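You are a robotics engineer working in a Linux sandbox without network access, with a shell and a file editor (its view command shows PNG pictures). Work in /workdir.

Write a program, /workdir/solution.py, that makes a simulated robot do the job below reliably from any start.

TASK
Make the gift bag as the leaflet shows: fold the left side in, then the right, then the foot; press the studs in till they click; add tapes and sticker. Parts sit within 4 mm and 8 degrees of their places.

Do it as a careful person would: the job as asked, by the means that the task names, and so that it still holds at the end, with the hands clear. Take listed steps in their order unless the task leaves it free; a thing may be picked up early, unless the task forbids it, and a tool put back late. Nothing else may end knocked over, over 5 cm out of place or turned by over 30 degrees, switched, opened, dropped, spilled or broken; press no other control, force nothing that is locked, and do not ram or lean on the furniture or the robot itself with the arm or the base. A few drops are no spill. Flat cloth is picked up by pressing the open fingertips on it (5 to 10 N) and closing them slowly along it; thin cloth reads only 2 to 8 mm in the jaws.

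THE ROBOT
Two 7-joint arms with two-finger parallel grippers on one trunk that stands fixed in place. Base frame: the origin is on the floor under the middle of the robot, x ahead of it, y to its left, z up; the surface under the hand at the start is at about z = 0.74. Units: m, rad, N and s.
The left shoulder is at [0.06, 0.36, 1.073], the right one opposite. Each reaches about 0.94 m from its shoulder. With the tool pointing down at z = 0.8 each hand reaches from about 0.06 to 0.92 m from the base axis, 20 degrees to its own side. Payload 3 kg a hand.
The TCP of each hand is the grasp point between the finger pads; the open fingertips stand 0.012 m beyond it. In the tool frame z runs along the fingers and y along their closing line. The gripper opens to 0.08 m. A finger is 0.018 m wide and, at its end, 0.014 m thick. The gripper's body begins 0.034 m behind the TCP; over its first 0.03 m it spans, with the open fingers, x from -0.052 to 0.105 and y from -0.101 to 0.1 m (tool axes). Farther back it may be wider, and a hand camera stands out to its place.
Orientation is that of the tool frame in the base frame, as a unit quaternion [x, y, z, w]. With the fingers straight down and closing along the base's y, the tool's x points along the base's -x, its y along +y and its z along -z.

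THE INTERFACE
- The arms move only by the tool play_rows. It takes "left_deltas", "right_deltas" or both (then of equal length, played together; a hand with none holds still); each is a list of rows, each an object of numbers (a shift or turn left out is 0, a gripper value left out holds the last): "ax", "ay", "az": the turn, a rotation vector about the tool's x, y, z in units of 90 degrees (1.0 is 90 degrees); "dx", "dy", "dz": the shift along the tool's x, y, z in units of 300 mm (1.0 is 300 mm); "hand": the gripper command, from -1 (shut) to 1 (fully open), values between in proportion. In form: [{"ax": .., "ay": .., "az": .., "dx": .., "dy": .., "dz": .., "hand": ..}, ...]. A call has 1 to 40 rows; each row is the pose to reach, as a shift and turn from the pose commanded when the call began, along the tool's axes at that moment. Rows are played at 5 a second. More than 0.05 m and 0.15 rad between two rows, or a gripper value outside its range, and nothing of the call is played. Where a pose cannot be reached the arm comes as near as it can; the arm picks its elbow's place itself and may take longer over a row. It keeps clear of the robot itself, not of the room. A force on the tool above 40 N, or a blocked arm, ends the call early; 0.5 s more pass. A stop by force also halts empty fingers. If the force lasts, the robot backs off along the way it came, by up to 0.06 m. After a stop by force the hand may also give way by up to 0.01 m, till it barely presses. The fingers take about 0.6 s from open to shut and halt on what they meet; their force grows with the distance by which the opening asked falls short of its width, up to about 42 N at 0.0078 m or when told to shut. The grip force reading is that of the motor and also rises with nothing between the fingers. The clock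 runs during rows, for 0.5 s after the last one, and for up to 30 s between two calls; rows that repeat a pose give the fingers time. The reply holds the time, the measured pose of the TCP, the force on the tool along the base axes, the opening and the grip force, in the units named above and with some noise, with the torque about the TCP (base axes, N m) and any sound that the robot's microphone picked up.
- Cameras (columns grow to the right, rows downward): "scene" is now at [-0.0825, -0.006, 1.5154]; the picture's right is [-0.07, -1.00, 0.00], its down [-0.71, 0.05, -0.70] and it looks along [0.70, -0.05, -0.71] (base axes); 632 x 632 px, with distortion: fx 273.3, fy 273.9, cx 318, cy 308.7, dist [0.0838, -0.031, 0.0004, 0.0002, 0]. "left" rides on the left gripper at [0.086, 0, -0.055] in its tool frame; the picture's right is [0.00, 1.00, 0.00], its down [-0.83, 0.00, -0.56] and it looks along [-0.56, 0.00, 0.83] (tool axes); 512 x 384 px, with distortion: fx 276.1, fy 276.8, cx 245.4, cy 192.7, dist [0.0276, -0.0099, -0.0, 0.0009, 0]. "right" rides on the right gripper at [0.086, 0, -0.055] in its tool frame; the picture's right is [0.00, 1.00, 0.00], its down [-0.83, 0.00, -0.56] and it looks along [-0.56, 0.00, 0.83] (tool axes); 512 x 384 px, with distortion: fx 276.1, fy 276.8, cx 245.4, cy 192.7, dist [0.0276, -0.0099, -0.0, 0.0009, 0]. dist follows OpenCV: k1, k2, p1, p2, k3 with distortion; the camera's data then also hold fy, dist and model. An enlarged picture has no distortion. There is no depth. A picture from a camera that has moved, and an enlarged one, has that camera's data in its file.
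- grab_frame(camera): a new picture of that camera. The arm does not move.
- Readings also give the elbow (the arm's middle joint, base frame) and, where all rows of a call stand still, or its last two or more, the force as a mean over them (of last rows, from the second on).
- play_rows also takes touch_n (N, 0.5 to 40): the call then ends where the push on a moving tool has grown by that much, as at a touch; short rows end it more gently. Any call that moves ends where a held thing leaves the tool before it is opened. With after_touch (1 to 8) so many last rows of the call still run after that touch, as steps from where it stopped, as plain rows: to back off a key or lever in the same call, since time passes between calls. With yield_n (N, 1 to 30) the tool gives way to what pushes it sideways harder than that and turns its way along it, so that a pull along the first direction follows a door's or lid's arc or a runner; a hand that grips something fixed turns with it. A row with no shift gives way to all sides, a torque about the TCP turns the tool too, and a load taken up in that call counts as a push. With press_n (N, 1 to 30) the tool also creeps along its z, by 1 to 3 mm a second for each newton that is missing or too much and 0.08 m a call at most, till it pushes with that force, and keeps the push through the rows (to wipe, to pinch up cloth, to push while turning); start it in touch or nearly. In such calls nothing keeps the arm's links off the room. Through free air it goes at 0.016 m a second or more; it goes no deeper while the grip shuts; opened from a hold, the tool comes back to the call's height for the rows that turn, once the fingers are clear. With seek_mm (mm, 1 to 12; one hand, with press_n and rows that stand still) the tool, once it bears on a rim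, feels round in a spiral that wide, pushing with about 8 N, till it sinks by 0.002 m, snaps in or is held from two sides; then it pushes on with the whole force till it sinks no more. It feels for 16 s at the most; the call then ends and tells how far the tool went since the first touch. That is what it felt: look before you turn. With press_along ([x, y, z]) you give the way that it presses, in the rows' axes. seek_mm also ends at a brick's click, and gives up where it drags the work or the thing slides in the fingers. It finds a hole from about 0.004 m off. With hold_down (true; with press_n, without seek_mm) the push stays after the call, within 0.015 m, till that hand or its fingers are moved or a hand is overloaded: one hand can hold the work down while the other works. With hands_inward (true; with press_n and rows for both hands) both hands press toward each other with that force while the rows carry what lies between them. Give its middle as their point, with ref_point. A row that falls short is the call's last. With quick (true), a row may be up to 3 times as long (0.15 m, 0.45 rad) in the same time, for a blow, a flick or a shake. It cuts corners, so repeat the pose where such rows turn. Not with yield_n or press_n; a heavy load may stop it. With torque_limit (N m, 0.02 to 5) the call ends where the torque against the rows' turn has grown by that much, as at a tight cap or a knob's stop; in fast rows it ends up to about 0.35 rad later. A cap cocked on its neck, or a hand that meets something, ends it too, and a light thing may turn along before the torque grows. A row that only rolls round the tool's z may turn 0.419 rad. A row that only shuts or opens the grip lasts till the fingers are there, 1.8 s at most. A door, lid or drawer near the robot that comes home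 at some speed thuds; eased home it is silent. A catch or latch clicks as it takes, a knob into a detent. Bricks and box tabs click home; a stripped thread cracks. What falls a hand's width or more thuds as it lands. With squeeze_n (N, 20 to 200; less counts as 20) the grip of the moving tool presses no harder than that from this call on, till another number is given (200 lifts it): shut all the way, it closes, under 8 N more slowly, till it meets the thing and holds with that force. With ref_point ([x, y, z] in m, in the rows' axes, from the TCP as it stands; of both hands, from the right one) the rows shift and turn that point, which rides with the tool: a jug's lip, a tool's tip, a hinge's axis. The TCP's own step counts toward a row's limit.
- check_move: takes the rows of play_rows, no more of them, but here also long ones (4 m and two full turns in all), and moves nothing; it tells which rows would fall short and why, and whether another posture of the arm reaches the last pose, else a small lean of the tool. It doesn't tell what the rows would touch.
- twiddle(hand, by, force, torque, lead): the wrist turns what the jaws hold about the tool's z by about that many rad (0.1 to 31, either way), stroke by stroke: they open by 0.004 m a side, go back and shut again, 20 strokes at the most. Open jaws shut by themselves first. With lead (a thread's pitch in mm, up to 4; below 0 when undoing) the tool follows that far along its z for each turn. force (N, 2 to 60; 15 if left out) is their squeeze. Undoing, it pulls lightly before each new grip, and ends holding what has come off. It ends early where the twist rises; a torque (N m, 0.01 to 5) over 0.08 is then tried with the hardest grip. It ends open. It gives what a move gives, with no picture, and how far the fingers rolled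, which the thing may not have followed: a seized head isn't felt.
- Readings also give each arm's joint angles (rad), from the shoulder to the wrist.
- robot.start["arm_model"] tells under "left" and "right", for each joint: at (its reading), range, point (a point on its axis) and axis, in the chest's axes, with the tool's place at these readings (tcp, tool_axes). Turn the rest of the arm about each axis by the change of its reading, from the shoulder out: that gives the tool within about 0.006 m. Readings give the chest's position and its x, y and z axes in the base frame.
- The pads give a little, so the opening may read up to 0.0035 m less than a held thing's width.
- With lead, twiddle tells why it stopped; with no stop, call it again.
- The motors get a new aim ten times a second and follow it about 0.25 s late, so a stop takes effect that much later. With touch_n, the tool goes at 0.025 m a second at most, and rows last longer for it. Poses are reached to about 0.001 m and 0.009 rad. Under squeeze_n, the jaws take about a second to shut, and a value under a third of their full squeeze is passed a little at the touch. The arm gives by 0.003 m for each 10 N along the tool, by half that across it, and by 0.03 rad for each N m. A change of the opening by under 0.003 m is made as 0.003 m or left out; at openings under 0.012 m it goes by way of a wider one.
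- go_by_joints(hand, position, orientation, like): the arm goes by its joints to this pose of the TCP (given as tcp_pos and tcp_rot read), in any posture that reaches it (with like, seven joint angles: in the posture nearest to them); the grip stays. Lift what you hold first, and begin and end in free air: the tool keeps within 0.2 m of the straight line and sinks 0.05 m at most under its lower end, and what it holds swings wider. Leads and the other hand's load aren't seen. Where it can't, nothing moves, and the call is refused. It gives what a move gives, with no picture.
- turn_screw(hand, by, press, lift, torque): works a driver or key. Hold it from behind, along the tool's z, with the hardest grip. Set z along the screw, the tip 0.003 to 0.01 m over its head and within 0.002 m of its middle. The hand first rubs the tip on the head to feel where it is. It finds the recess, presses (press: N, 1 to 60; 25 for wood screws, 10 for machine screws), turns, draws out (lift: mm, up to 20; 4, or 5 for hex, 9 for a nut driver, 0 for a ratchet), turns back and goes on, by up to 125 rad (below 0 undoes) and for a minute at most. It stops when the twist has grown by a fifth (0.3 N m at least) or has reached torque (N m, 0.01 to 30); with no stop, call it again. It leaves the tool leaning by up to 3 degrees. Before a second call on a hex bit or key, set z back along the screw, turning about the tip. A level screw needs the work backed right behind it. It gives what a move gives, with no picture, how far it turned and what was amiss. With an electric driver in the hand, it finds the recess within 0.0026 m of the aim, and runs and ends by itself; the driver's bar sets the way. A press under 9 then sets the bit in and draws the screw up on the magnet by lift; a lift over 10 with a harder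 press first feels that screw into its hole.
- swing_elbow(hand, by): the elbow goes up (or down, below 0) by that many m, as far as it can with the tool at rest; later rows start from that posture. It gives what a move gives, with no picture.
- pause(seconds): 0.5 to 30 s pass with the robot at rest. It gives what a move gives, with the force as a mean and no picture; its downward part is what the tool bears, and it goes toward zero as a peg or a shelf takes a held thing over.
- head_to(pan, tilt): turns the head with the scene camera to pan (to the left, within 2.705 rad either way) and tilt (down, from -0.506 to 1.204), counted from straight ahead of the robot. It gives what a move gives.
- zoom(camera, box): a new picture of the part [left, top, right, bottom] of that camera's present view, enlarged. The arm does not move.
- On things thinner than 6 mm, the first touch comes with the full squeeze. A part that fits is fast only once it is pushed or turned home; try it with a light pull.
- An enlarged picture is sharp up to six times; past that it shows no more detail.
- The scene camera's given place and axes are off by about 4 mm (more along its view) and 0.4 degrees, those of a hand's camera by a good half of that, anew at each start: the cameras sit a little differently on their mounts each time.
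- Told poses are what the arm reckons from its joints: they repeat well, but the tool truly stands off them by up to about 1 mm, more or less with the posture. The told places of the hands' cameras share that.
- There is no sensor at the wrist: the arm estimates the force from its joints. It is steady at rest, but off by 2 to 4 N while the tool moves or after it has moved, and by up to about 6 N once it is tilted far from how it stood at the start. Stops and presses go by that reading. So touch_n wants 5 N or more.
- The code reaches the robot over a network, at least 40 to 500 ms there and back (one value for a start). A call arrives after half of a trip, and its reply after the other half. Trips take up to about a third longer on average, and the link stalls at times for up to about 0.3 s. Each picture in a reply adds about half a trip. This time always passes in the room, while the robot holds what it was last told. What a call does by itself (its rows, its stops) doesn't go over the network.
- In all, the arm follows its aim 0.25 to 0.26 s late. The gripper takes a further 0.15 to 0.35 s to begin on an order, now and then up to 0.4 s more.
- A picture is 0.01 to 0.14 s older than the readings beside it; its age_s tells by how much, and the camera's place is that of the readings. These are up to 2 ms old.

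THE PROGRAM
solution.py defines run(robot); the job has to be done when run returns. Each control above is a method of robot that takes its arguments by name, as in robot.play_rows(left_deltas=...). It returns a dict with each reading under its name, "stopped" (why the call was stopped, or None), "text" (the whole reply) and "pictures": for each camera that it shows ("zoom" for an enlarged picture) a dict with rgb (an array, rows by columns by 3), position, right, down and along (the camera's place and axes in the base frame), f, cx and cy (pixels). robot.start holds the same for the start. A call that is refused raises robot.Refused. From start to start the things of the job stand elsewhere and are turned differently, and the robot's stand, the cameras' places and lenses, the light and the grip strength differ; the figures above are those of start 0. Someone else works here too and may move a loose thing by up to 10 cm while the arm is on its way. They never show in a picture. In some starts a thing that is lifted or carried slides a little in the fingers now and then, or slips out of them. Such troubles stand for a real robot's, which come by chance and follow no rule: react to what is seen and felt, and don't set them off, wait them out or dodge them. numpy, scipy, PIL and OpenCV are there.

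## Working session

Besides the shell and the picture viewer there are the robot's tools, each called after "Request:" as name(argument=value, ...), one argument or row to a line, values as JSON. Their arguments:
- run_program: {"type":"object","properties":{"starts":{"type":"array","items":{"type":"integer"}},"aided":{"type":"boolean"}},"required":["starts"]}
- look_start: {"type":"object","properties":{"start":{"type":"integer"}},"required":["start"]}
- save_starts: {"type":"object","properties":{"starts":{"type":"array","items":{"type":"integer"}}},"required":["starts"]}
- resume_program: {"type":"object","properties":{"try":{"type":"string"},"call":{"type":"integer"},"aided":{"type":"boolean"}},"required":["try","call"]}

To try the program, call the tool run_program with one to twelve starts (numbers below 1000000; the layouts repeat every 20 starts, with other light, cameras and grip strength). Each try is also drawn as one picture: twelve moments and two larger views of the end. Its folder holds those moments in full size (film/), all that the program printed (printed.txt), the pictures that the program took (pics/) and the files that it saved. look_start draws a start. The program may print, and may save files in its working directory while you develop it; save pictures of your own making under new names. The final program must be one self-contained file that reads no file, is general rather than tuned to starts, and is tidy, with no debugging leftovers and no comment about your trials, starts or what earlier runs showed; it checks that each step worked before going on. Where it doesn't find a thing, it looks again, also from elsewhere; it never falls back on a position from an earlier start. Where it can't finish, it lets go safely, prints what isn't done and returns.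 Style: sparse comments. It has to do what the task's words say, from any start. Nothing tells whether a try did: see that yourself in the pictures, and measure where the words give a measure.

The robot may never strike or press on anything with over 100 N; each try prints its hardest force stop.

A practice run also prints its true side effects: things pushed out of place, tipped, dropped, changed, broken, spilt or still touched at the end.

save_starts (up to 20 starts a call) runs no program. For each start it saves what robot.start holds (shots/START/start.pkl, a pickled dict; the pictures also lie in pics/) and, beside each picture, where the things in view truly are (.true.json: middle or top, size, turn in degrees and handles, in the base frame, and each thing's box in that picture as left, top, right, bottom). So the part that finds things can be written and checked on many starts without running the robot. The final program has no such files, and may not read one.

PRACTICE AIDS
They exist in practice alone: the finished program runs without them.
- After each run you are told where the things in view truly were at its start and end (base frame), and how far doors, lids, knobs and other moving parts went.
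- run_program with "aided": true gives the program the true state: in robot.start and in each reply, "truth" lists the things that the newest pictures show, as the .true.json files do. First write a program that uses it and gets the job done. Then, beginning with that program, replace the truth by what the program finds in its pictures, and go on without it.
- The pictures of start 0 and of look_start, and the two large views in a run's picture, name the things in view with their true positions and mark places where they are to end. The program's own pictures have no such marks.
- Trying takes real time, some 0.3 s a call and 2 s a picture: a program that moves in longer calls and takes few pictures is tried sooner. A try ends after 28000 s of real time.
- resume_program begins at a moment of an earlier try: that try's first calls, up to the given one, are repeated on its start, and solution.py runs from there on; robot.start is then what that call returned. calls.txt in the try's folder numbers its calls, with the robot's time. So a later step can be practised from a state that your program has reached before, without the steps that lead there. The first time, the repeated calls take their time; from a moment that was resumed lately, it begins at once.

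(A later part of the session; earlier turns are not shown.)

```bash
cd /workdir && cat src/50_table.py src/55_loose.py
```

```text
# ---------------------------------------------------------------- keeping track of the table

GAZES = ((0.0, 0.9), (0.0, 0.75), (0.25, 0.9), (-0.25, 0.9))


class Workplace:
    """Knows where things lie, looks at them, and moves the hands among them."""

    def __init__(self, robot):
        self.rig = Rig(robot)
        self.left, self.right = self.rig.arms
        self.table_z, self.table, self.overview = TABLE_Z, None, None
        self.sheet, self.fixtures, self.studs = None, {}, []
        self.unsure_flap, self.picker, self.held, self.sought = None, self.left, None, []
        self.filled, self.laid, self.carrying, self.flaws = [], [], set(), []

    def fixed(self):
        """Points on the fixtures, on the strips' free ends and on the wall behind the table."""
        boxes = list(self.fixtures.values())
        if "tape holder" in self.fixtures:
            boxes.append(Box(self.fixtures["tape holder"].pose, (-0.052, -0.08, RACK_TOP), (0.0, 0.08, RACK_TOP)))
        back = self.table[:, 0].max() + 0.01
        wall = Box(Pose(Z * self.table_z, np.eye(3)), (back, -0.7, 0.0), (back, 0.7, 0.45))
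        return np.vstack([box.points(0.012) for box in boxes] + [wall.points(0.04)])

    def obstacles(self, but=None):
        studs = [Stud(place).points() for place in self.studs if but is None or apart(place, but) > 0.012]
        return np.vstack([self.fixed()] + studs)

    def bag_boxes(self, sheet):
        frame = Pose(sheet.centre, np.c_[sheet.u, sheet.v, Z])
        return sheet.boxes() + [Box(frame, (u - 0.007, v - 0.007, 0), (u + 0.007, v + 0.007, 0.015)) for u, v in self.filled]

    def everything(self):
        if self.sheet is None:
            return NO_POINTS
        return np.vstack([self.obstacles(), surface(self.bag_boxes(self.sheet))])

    def travel(self, arm, goal, width=None, low=0.07):
        """Takes one hand to a pose while the other rests."""
        other = self.left if arm is self.right else self.right
        self.park([other])
        self.rig.travel({arm: goal}, self.everything(), self.table_z + low, {arm: width})

    def park(self, arms):
        goals = {arm: arm.rest for arm in arms if np.linalg.norm(arm.aim.at - arm.rest.at) > 0.005}
        if goals:
            low = self.table_z + (0.1 if self.sheet else 0.36)
            self.rig.travel(goals, self.everything(), low, {})
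        for arm in goals:
            arm.settle()

    def picture(self, camera, around=None, margin=0.0):
        """A view in which all that lies farther than a margin beyond the table is hidden."""
        view = self.rig.picture(camera, around)
        rows, columns = np.indices(view.hidden.shape)[:, ::4, ::4]
        ground = view.meet(view.rays(np.dstack([columns, rows]).astype(float)), self.table_z)
        beyond = (depth_in(self.table, ground) < -margin).reshape(rows.shape).astype(np.uint8)
        view.hidden |= cv2.resize(beyond, view.hidden.shape[::-1], interpolation=cv2.INTER_NEAREST) > 0
        return view

    def survey(self):
        """Parks the hands and maps the table with the head's camera."""
        self.park(self.rig.arms)
        for gaze in GAZES:
            self.rig.turn_head(gaze)
            view = self.overview = self.rig.picture("scene", WORK_AREA)
            self.table = find_table(view, self.table_z)
            view.hidden = view.hidden | ~view.cover([self.table], 1)
            if self.locate_sheet(view):
                break
        else:
            raise Trouble("the sheet isn't to be seen")
        unseen = view.hidden
        view.hidden = unseen | view.cover(self.sheet.faces(), 2)
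        for name in FIXTURES:
            box = find_fixture(view, name, self.table_z, self.fixtures.get(name))
            if box:
                self.fixtures[name] = box
                view.hidden |= view.cover([box.points()], 1)
        view.hidden = unseen
        self.studs = []
        self.note_studs(view, 0.3)
        if len(self.studs) + len(self.filled) < len(STUD_PLACES):
            near_holder = list(product(self.sheet.centre[0] + np.array([-0.15, 0.15]), (-0.2, 0.48), [self.table_z]))
            self.note_studs(self.picture("scene", np.array(near_holder)), 0.15)

    def locate_sheet(self, view):
        if self.sheet is None:
            anywhere = [Sheet([*WORK_AREA.mean(0)[:2], self.table_z + 0.001, yaw, *OPEN_ANGLES]) for yaw in (-np.pi / 2, np.pi / 2)]
            searches = [(anywhere, 0.5, np.pi / 2)]
        else:
            flap = self.unsure_flap
            states = [self.sheet] if flap is None else [self.sheet.bent(flap, a) for a in (OPEN_ANGLES[flap], 1.8, 2.55, 3.05)]
            searches = [(states, 0.13, 0.56), (states, 0.45, 1.2)]
        for guesses, span, swing in searches:
            sheet, share = find_sheet(view, guesses, span, swing)
            if self.unsure_flap is not None:
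                sheet, share = fit_sheet([view], read_angle([view], sheet, self.unsure_flap))
            if share > 0.4:
                self.sheet = sheet
                return True
        return False

    def note_studs(self, view, least):
        """Adds the loose studs that a view shows."""
        printed = [box for name, box in self.fixtures.items() if name != "tape holder"]
        for place, patch in gold_patches(view, self.table_z + 0.009, least):
            # An empty socket glints like a small stud.
            sockets = STUD_PLACES if stud_share(view, place, patch) < 0.35 else self.filled
            known = self.studs + [self.sheet.at(u, v) for u, v in sockets]
            if (depth_in(self.table, place) > 0 and all(apart(place, spot) > 0.015 for spot in known)
                    and not any(box.blocks(view.eye.at, place[None], -0.002 * (box.low[1] < 0))[0] for box in printed)):
                self.studs.append(place)

    def viewpoint(self, arm, target, distance, yaw, taken=()):
        """A free pose near that yaw from which the hand's camera has the target in its middle, or None."""
        cloud = self.everything()
        for change, pitch, factor in sorted(product((0, -0.25, 0.25, -0.5, 0.5), (0, -0.2, 0.2, -0.4), (1.0, 1.2)),
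                                            key=lambda option: abs(option[0]) + abs(option[1]) + option[2]):
            pose = placing(CAMERA.world(Z * distance * factor), pointing(yaw + change, pitch), target)
            if (arm.slack(pose) > 0.02 and arm.can_turn(pose) and clearance(hand_boxes(pose, WIDE), cloud) > 0.02
                    and all(abs(wrap(yaw + change - other)) > 0.6 for other in taken)):
                return pose
        return None

    def viewpoints(self, arm, target, distance, yaws, width=None):
        """Takes a hand in turn to each side of a target that it can get to."""
        taken = []
        for yaw in yaws:
            pose = self.viewpoint(arm, target, distance, yaw, taken)
            if pose is not None:
                self.travel(arm, pose, width)
                taken.append(arm.yaw(pose))
                yield pose

    def looks(self, arm, *arguments, **options):
        return (self.picture(arm.side) for _ in self.viewpoints(arm, *arguments, **options))

    def calibrate(self):
        """Finds how the three cameras sit and how high the table is, by looking at the sheet from all sides."""
        self.survey()
        sheet = self.sheet
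        views = [self.picture("scene", np.vstack(sheet.faces()) + 0.2 * (np.vstack(sheet.faces()) - sheet.centre))]
        for arm in self.rig.arms:
            views += self.looks(arm, sheet.centre, 0.3, arm.sign * np.array([-1.2, 0.0, 1.2]), width=WIDE)
        mounts, sheet, shares = fit_mounts(views, sheet)
        if len(mounts) < 3 or min(shares) < 0.45:
            raise Trouble("the views of the sheet don't agree")
        self.rig.mounts, self.sheet, self.table_z = mounts, sheet, sheet.centre[2] - 0.001

    def sheet_in(self, views, reaches):
        """The sheet as close views show it against the bare table, or None."""
        for view in views:
            view.hidden |= view.cover([box.points(0.04) for box in self.fixtures.values()], 6)
        sheet, share = fit_sheet(views, self.sheet, reaches)
        return sheet if share > 0.45 else None

    def refit(self, views):
        sheet = self.sheet_in(views, (0.012, 0.005, 0.0025))
        if sheet is None:
            raise Trouble("the sheet isn't where it was")
        self.sheet = sheet

    def sheet_in_place(self, arm):
        seen = self.sheet_in([self.picture(arm.side)], (0.005, 0.0025))
        return seen is not None and apart(seen.centre, self.sheet.centre) < 0.006

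    def confirm_sheet(self, arm):
        if not self.sheet_in_place(arm):
            raise Trouble("the sheet has moved")

    def free_shift(self, cloud, sheets, hands, supports, clutter=NO_POINTS):
        """The shortest shift of the sheet that leaves room for a step. Gives it, its cost, and the room as things are.

        The step takes the sheet through `sheets` and the arms through `hands` (arm, pose, width); `supports` must stay on the table.
        """
        crowd = np.vstack([cloud, clutter])
        own, swept = self.bag_boxes(self.sheet), [box for sheet in sheets for box in self.bag_boxes(sheet)]
        tools = [box for _, pose, width in hands for box in hand_boxes(pose, width)]

        def room(shift, floor):
            margin = min([depth_in(self.table, supports + shift).min() - 0.01] + [arm.slack(pose + shift) for arm, pose, _ in hands])
            for boxes, points in ((swept, crowd - shift), (tools, cloud - shift)):
                for box in boxes:
                    if margin < floor:
                        return margin
                    margin = min(margin, box.gap(points))
            return margin

        best, least = np.zeros(3), np.inf
        snug = min(clearance(own, cloud), 0.004) - 0.001
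        for shift in sorted((X * x + Y * y for x, y in product(np.arange(-20, 21) / 100, np.arange(-30, 31) / 100)), key=np.linalg.norm):
            length = np.linalg.norm(shift)
            if length > least:
                break
            cost = length + 12 * max(0.022 - room(shift, 0.022 - (least - length) / 12), 0.0)
            if cost < least and all(clearance(own, cloud - shift * part) >= snug for part in (0.15, 0.3, 0.5, 0.75)):
                best, least = shift, cost
        return best, least, room(np.zeros(3), -1.0)

    def drag(self, shift):
        """Slides the sheet along the table under shut fingertips."""
        layers = 0.0013 * np.sum(self.sheet.angles > 2.0)
        touch = placing(Z * TIP, pointing(), self.sheet.at(0, -0.005, layers))
        arm = max((arm for arm in self.rig.arms if arm not in self.carrying),
                  key=lambda arm: min(arm.slack(touch), arm.slack(touch + shift)))
        self.travel(arm, touch + Z * 0.09, 0.0)
        self.refit([self.picture(arm.side)])
        arm.press(touch, 15.0)
        arm.move(arm.aim + shift * 1.08, step=0.012)
        arm.lift()
        self.sheet = self.sheet.moved(self.sheet.centre + shift, self.sheet.yaw)
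        self.survey()


# ---------------------------------------------------------------- loose studs

STUD_WIDTH = 0.024
# Where the head of an upright stud sits beyond the TCP: as deep in the jaws as the table lets them reach.
STUD_DEPTH = 0.0045


class Tidier(Workplace):
    def examine(self, near):
        """Looks closely at a stud from two sides or more, with the hand that is to take it."""
        above = placing(Z * TIP, pointing(), near)
        arm = self.picker = self.left if self.left.slack(above) > min(0.03, self.right.slack(above)) else self.right
        self.studs = [place for place in self.studs if apart(place, near) > 0.012] + [near]
        views, places, screens = [], [], self.sheet.boxes()[:3] + list(self.fixtures.values())
        for _ in self.viewpoints(arm, near, 0.19, arm.sign * np.array([0.0, -1.3, 1.3, -2.5]), STUD_WIDTH):
            view = self.picture(arm.side, square(near, 0.04), 0.04)
            found = [place for place, _ in gold_patches(view, near[2], 0.4) if apart(place, near) < 0.035]
            if found:
                views, places = views[-2:] + [view], places[-2:] + [min(found, key=lambda place: apart(place, near))]
                near = self.studs[-1] = crossing([view.eye.at for view in views], places, near)
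                stud = fit_stud(views, near, screens) if len(views) > 1 else None
                if stud:
                    self.studs[-1] = stud.centre
                    return self.at_rest(stud)
            elif depth_in(self.table, near) < 0 or clearance(screens, near[None]) > 0.04:
                break
        self.free_from_sheet(Stud(near))
        raise Trouble("the stud isn't to be seen there")

    def at_rest(self, stud):
        """Rounds a stud's tilt and height to those at which it can lie on a level."""
        tilt = min(RESTING_TILTS, key=lambda tilt: abs(tilt - stud.tilt))
        if abs(tilt - stud.tilt) > rad(13) or self.on_flap(stud):
            return stud
        stud = Stud(stud.centre, Z * np.cos(tilt) + heading(azimuth(stud.axis)) * np.sin(tilt))
        floor = self.table_z + 0.001 * (depth_in(self.sheet.faces()[3], stud.centre) > 0)
        rise = stud.centre[2] - stud.extent(-Z) - floor
        return Stud(stud.centre - Z * rise * (abs(rise) < 0.0025), stud.axis)

    def on_flap(self, stud):
        spots = [(box, box.pose.local(stud.centre)) for box, angle in zip(self.sheet.boxes(), self.sheet.angles) if angle < 1.0]
        return any(np.all((spot > box.low + 0.002 * Z) & (spot < box.high + 0.012 * Z)) for box, spot in spots)

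    def grasp_plan(self, stud, clutter=NO_POINTS):
        """The best pose in which to take a stud by its head, and the room that it leaves."""
        arm = self.picker
        if abs(stud.axis[2]) > 0.999:
            yaws = [(yaw, 0.0005 * abs(yaw)) for yaw in arm.sign * np.arange(-30, 13) * np.pi / 24]
        else:
            yaws = [(azimuth(-stud.axis), 0.0), (azimuth(stud.axis), 0.005)]
        cloud = np.vstack([self.obstacles(but=stud.centre), surface(self.sheet.boxes()[:3], 0.006), clutter])
        cloud = cloud[(cloud[:, 2] > stud.centre[2] - 0.006) & (np.linalg.norm(cloud - stud.centre, axis=1) < 0.25)]
        # The wrist can turn a fallen stud farthest if it takes it off the middle and with the camera low.
        best_across, best_pitch = -0.0025 * (stud.tilt > rad(20)), rad(-15) * (stud.tilt > rad(60))
        options = []
        for (yaw, penalty), pitch, across in product(yaws, rad([0, -8, 8, -15, 15, -24, 24]), (-0.004, -0.0025, 0, 0.0025, 0.004)):
            below = stud.extent(-Z) - 0.0009 - (0.009 + np.sign(pitch) * across) * abs(np.sin(pitch))
            depth = max(STUD_DEPTH, TIP - below / np.cos(pitch))
            penalty += 0.02 * abs(pitch - best_pitch) + 0.6 * abs(across - best_across) + (depth - STUD_DEPTH)
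            options.append((penalty, placing((across, 0, depth), pointing(yaw, pitch), stud.centre)))
        best, least = None, np.inf
        for penalty, pose in sorted(options, key=lambda option: option[0]):
            if penalty < least and arm.can_turn(pose):
                boxes = hand_boxes(pose, STUD_WIDTH) + hand_boxes(pose + pose.axes[:, 2] * -0.02, STUD_WIDTH)
                room = min(arm.slack(pose), clearance(boxes, cloud))
                cost = penalty + np.interp(room, (-1.0, 0.002, 0.008), (4.0, 0.005, 0.0))
                if cost < least:
                    best, least = (pose, room), cost
        if best is None:
            raise Trouble("the hand can't turn to the stud")
        return best

    def pick(self, stud):
        pose, room = self.grasp_plan(stud)
        if room < 0.001 and self.free_from_sheet(stud):
            stud = self.examine(stud.centre)
            pose, room = self.grasp_plan(stud)
        arm, back = self.picker, -pose.axes[:, 2]
        self.travel(arm, pose + back * 0.055, STUD_WIDTH, 0.06)
        view = self.picture(arm.side, margin=0.02)
        if not any(apart(place, stud.centre) < 0.005 for place, _ in gold_patches(view, stud.centre[2], 0.3)):
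            raise Trouble("the stud has gone")
        arm.move(pose + back * 0.015, step=0.02)
        idle = arm.load
        arm.move(pose, step=0.0025)
        if arm.load - idle > 9.0:
            raise Trouble("the fingers bear on something beside the stud")
        arm.grip(0.0)
        self.studs = [place for place in self.studs if apart(place, stud.centre) > 0.012]
        self.held = Stud(pose.local(stud.centre) * (1, 0, 1), stud.axis @ pose.axes * (1, 0, 1))
        arm.lift(back, 0.05 if room < 0.005 or self.on_flap(stud) else 0.008)
        if not self.holds_stud():
            raise Trouble("the fingers missed the stud")
        if self.on_flap(stud) and not self.sheet_in_place(arm):
            arm.move(pose, step=0.006)
            self.release_stud()
            raise Trouble("the stud is caught in the flap")

    def carry(self, pose):
        """Takes the held stud to a pose, low over the table so that it can't fall far."""
        self.rig.travel({self.picker: pose}, self.everything(), self.table_z + 0.025, {}, 0.011)

    def release_stud(self, rise=0.05):
        self.picker.grip(STUD_WIDTH)
        self.held = None
        self.picker.lift(Z, rise)

    def holds_stud(self):
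        if not 0.008 < self.picker.width < 0.018:
            self.held = None
        return self.held is not None

    def free_from_sheet(self, stud):
        """Drags the sheet off a stud that it hides or crowds. Tells whether it did."""
        if depth_in(self.sheet.faces()[3], stud.centre) > -0.02 or stud.centre[2] > self.table_z + 0.013:
            return False
        column = np.vstack([stud.centre + 0.02 * heading(k) + Z * h for k in np.arange(12) * np.pi / 6 for h in np.arange(5) / 100])
        shift, _, room = self.free_shift(self.obstacles(), [self.sheet], [], self.sheet.points(3, 0.5 * Sheet.PANEL), column)
        if room > 0.005 or not shift.any():
            return False
        self.drag(shift)
        return True

    def righting_pitch(self):
        """The tool's pitch at which the held stud stands upright."""
        return wrap(np.arctan2(self.held.axis[0], -self.held.axis[2]), rad(30))

    def set_aside(self, righting=True):
        """Sets the held stud firmly down on a free spot, as near to upright as the wrist can bring it. Gives the spot."""
        arm, held = self.picker, self.held
        pitches = [pitch for pitch in self.righting_pitch() - RESTING_TILTS if righting and rad(-33) < pitch < rad(75)]
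        pitch = min(pitches[0], rad(52)) if pitches else 0.0
        axes = pointing(arm.sign * np.pi / 2 if pitch > rad(26) else 0.0, pitch)
        height = self.table_z + Stud(Z, axes @ held.axis).extent(-Z) - 0.0017
        cloud, holder = self.everything(), self.fixtures.get("stud holder")
        remote = max(self.sheet.centre[1] + 0.3, holder.pose.at[1] + 0.07 if holder else 0.0)

        def cost(spot):
            pose = placing(held.centre, axes, spot)
            room = min(np.hypot(*(cloud - spot)[:, :2].T).min() - 0.035, depth_in(self.table, spot) - 0.08, arm.slack(pose) - 0.03,
                       clearance(hand_boxes(pose, STUD_WIDTH), cloud))
            return apart(spot, arm.aim.at) + 30 * max(0.015 - room, 0.0) + 3 * max(remote - spot[1], 0.0) + (not arm.can_turn(pose))

        spot = min((np.array([x, y, height]) for x, y in product(np.arange(0.36, 0.8, 0.02), np.arange(0.1, 0.45, 0.02))), key=cost)
        pose = placing(held.centre, axes, spot)
        self.carry(pose + Z * 0.01)
        arm.move(pose, step=0.002)
        self.release_stud()
        self.studs.append(spot + Z * 0.002)
        return self.studs[-1]

    def make_room(self, needs):
        """Clears studs away and drags the sheet till `needs()`, the last arguments of free_shift, are met."""
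        for _ in range(10):
            crowding = [place for place in self.studs if max(depth_in(face, place) for face in self.sheet.faces()) > -0.02]
            crowding.sort(key=lambda place: apart(place, self.sheet.centre))
            if not crowding:
                shift, cost, room = self.free_shift(self.obstacles(), *needs())
                if room > 0.01:
                    return
                if self.studs and cost > self.free_shift(self.fixed(), *needs())[1] + 0.08:
                    crowding = sorted(self.studs, key=lambda place: -self.free_shift(
                        np.vstack([self.fixed(), Stud(place).points()]), *needs())[1])
                elif np.linalg.norm(shift) > 0.008:
                    self.drag(shift)
                elif room > 0.002:
                    return
                else:
                    break
            if crowding:
                self.pick(self.examine(crowding[0]))
                self.set_aside()
                self.survey()
        raise Trouble("there is no room round the sheet")
```

```bash
cd /workdir && cat src/60_fold.py src/70_studs.py
```

```text
# ---------------------------------------------------------------- folding

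HOLD_WIDTH, LEAN = 0.05, rad(35)
LOW_EDGE, HIGH_EDGE = (-0.009, 0, TIP), (0.009, 0, TIP)
# The fingertip's way round a fold line: degrees and distance.
SIDE_SWEEP = ((8, 0.105), (10, 0.082), (25, 0.078), (45, 0.075), (70, 0.065), (90, 0.055), (110, 0.045), (130, 0.035), (145, 0.03))
FOOT_SWEEP = ((13, 0.055), (20, 0.036), (40, 0.034), (70, 0.032), (90, 0.03), (110, 0.028), (130, 0.025), (145, 0.024))
# For each flap: where the other hand holds, where along the fold line the fingers go, their opening, and how far inside the line they crease.
FOLDS = (((0.06, 0.02, 0.0), (0.0, -0.03), 0.05, 0.004),
         ((-0.055, -0.03, 0.001), (0.0, 0.02), 0.05, 0.0035),
         ((0.01, 0.02, 0.002), (-0.02, 0.0), 0.03, 0.0037))
FOLDED = rad([160, 160, 154])


class Folder(Tidier):
    def turn_plan(self, corner, angle):
        """Pushing a side flap's edge near a corner swings the sheet round a point on its far side."""
        sheet = self.sheet
        pivot = sheet.centre - 0.115 * unit(sheet.at(0.145 * corner[0], HALF_V * corner[1]) - sheet.centre)
        start = sheet.at(0.145 * corner[0], (HALF_V + 0.012) * corner[1], 0.008)
        angles = np.linspace(-0.05 * np.sign(angle), angle, 2 + int(abs(angle) / 0.12))
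        fingers = [placing(Z * TIP, pointing(), pivot + turn(Z * a) @ (start - pivot)) for a in angles]
        sheets = [sheet.moved(pivot + turn(Z * a) @ (sheet.centre - pivot), sheet.yaw + a) for a in np.linspace(0, angle, 4)]
        arm = max(self.rig.arms, key=lambda arm: min(map(arm.slack, fingers)))
        supports = np.array([state.centre + 0.04 * heading(k * np.pi / 2) for state in sheets for k in range(4)])
        return sheets, [(arm, pose, 0.0) for pose in fingers], supports

    def square_up(self):
        """Turns the open sheet till its foot faces the robot."""
        for _ in range(14):
            error = wrap(-np.pi / 2 - self.sheet.yaw)
            if abs(error) < rad(8):
                return
            angle = np.clip(error, -0.62, 0.62)
            corner = min(((side, -side * np.sign(angle)) for side in (-1, 1)),
                         key=lambda corner: self.free_shift(self.fixed(), *self.turn_plan(corner, angle))[1])
            self.make_room(lambda: self.turn_plan(corner, angle))
            sheets, hands, _ = self.turn_plan(corner, angle)
            arm, fingers = hands[0][0], [pose for _, pose, _ in hands]
            self.travel(arm, fingers[0] + Z * 0.1, 0.0)
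            arm.move(fingers[0] + Z * 0.03)
            arm.move(*fingers, step=0.012)
            arm.move(fingers[-2], fingers[-2] + Z * 0.08, step=0.02)
            self.sheet = sheets[-1]
            self.survey()
        raise Trouble("the sheet won't turn")

    def fold_plan(self, flap):
        """The holding and the folding arm, the pose in which the one holds, and the other's poses up to the crease."""
        sheet = self.sheet
        spot, along, _, inset = FOLDS[flap]
        holder, folder = (self.left, self.right) if flap == RIGHT_FLAP else (self.right, self.left)
        hold = placing(LOW_EDGE, pointing(azimuth(-holder.sign * sheet.u), LEAN), sheet.at(*spot))
        hinge, out = sheet.hinge(flap)
        hinge = hinge + sheet.u * along[0] + sheet.v * along[1] + Z * 0.001
        axes = pointing(azimuth(out), LEAN)
        sweep = [placing(HIGH_EDGE, axes, hinge + distance * (out * np.cos(rad(angle)) + Z * np.sin(rad(angle))))
                 for angle, distance in (FOOT_SWEEP if flap == FOOT_FLAP else SIDE_SWEEP)]
        sweep += [placing(LOW_EDGE, axes, hinge - out * reach + Z * height) for reach, height in ((0.01, 0.0055), (inset, 0.0))]
        return holder, folder, hold, sweep

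    def fold_needs(self, flap):
        holder, folder, hold, sweep = self.fold_plan(flap)
        hands = [(holder, hold, HOLD_WIDTH)] + [(folder, pose, FOLDS[flap][2]) for pose in sweep[:2] + sweep[-1:]]
        return [self.sheet], hands, self.sheet.points(3, 0.9 * Sheet.PANEL)

    def fold(self, flap):
        """One hand holds the panel while the other sweeps the flap over and creases it."""
        self.make_room(lambda: self.fold_needs(flap))
        holder, folder, hold, sweep = self.fold_plan(flap)
        out = self.sheet.hinge(flap)[1]
        back = {holder: -holder.sign * self.sheet.u * 0.06 + Z * 0.11, folder: out * 0.01 + Z * 0.11}
        self.rig.travel({holder: hold + back[holder], folder: sweep[0] + back[folder]}, self.everything(), self.table_z + 0.13,
                        {holder: HOLD_WIDTH, folder: FOLDS[flap][2]})
        self.refit([self.picture(arm.side) for arm in (holder, folder)])
        _, _, hold, sweep = self.fold_plan(flap)
        holder.move(hold + Z * 0.02)
        holder.press(hold, 14.0)
        self.confirm_sheet(folder)
        self.unsure_flap = flap
        folder.move(sweep[0] + Z * 0.03)
        folder.move(*sweep[:-1], step=0.008)
        folder.press(sweep[-1], 25.0)
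        self.rig.call("pause", seconds=1.0)
        self.sheet = self.sheet.bent(flap, rad(174))
        for arm, away in ((folder, out * 0.08), (holder, back[holder])):
            arm.move(arm.aim + Z * 0.02, step=0.01)
            arm.move(arm.aim + away * (1, 1, 0) + Z * 0.09)

    def is_folded(self, flap):
        """Looks at how a flap lies; at the foot, whose rise the head can't see, from the side."""
        self.survey()
        if flap == FOOT_FLAP and self.sheet.angles[flap] > 0.85:
            views = list(self.looks(self.left, self.sheet.at(0, -0.06), 0.26, (-0.9, 0.9), width=WIDE))
            self.sheet = self.sheet.bent(flap, rad(166))
            self.refit(views)
            angle = foot_angle(views, self.sheet) if len(views) == 2 else None
            self.sheet = self.sheet.bent(flap, angle or rad(100))
        self.unsure_flap = None
        return self.sheet.angles[flap] > FOLDED[flap]


# ---------------------------------------------------------------- setting the studs

class StudSetter(Folder):
    def find_stud(self):
        """The place of a loose stud; where the head shows none, the hand's camera looks round."""
        if not self.studs:
            self.survey()
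        for u, v in product((-0.25, 0.0, -0.42, 0.22), (0.0, 0.12)):
            if self.studs:
                break
            for view in self.looks(self.left, self.sheet.at(u, v), 0.32, (-1.3, 1.3), width=WIDE):
                self.note_studs(view, 0.2)
        if not self.studs:
            raise Trouble("no loose stud is to be seen")
        foot = self.sheet.at(*STUD_PLACES[0])
        self.sought.append(min(self.studs, key=lambda place: apart(place, foot) + sum(apart(place, old) < 0.02 for old in self.sought)))
        return self.sought[-1]

    def fetch_stud(self):
        """Ends with a stud held straight, pin down."""
        place = self.find_stud()
        for _ in range(7):
            self.pick(self.examine(place))
            if abs(self.righting_pitch()) < rad(7) and abs(self.picker.aim.axes[2, 0]) < 0.05:
                return
            place = self.set_aside()
        raise Trouble("the stud won't stand upright")

    def stud_pose(self, place, head=(0, 0, STUD_DEPTH)):
        """The pose in which a held stud's pin meets the socket."""
        return placing(head, pointing(self.sheet.yaw + np.pi / 2), self.sheet.at(*place, 0.0107))

    def stud_needs(self):
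        hands = [(self.left, self.stud_pose(place), STUD_WIDTH) for place in STUD_PLACES]
        return [self.sheet], hands, self.sheet.points(3, 0.9 * Sheet.PANEL)

    def sight_foot(self, place):
        """Finds the bag anew from just above a socket. The gap under the foot blurs its outline, so the print's edge tells v."""
        view = self.picture(self.picker.side)
        self.refit([view])
        sheet = self.sheet
        fold = sheet.points(FOOT_FLAP, np.array([(0.0, place[0] + side) for side in np.linspace(-0.02, 0.02, 21)]))
        self.sheet = sheet.moved(sheet.centre - sheet.v * view.edge_miss(view.vivid, fold, -sheet.v), sheet.yaw)
        return view

    def stand_in_socket(self, place):
        arm = self.picker
        self.carry(self.stud_pose(place, self.held.centre) + Z * 0.018)
        self.sight_foot(place)
        if not self.holds_stud():
            raise Trouble("the stud slipped out")
        touch = self.stud_pose(place, self.held.centre)
        arm.move(touch + Z * 0.014, touch + Z * -0.0005, step=0.002)
        self.release_stud(0.03)
        view, head = self.sight_foot(place), self.sheet.at(*place, 0.013)
        if not any(apart(spot, head) < 0.006 for spot, _ in gold_patches(view, head[2], 0.4)):
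            raise Trouble("the stud doesn't stand in its socket")

    def push_home(self, place):
        """Pushes on a stud with shut fingertips, harder by steps. Tells whether it clicked."""
        arm, clicks, depth = self.picker, self.rig.clicks, 0.007
        touch = self.stud_pose(place, Z * (TIP + 0.005))
        arm.move(touch + Z * 0.018, width=0.0)
        arm.move(touch + Z * 0.003, step=0.003)
        idle = arm.load
        with suppress(Trouble):
            while self.rig.clicks == clicks and depth < 0.02 and arm.load - idle < 34:
                arm.move(touch + Z * -depth, step=0.002)
                depth += 0.002
        arm.move(touch, step=0.004)
        arm.lift()
        return self.rig.clicks > clicks

    def set_stud(self, place):
        self.make_room(self.stud_needs)
        self.fetch_stud()
        self.stand_in_socket(place)
        if not self.push_home(place):
            raise Trouble("the stud doesn't click")
        self.filled.append(place)
        self.sheet = self.sheet.bent(FOOT_FLAP, np.pi)
```

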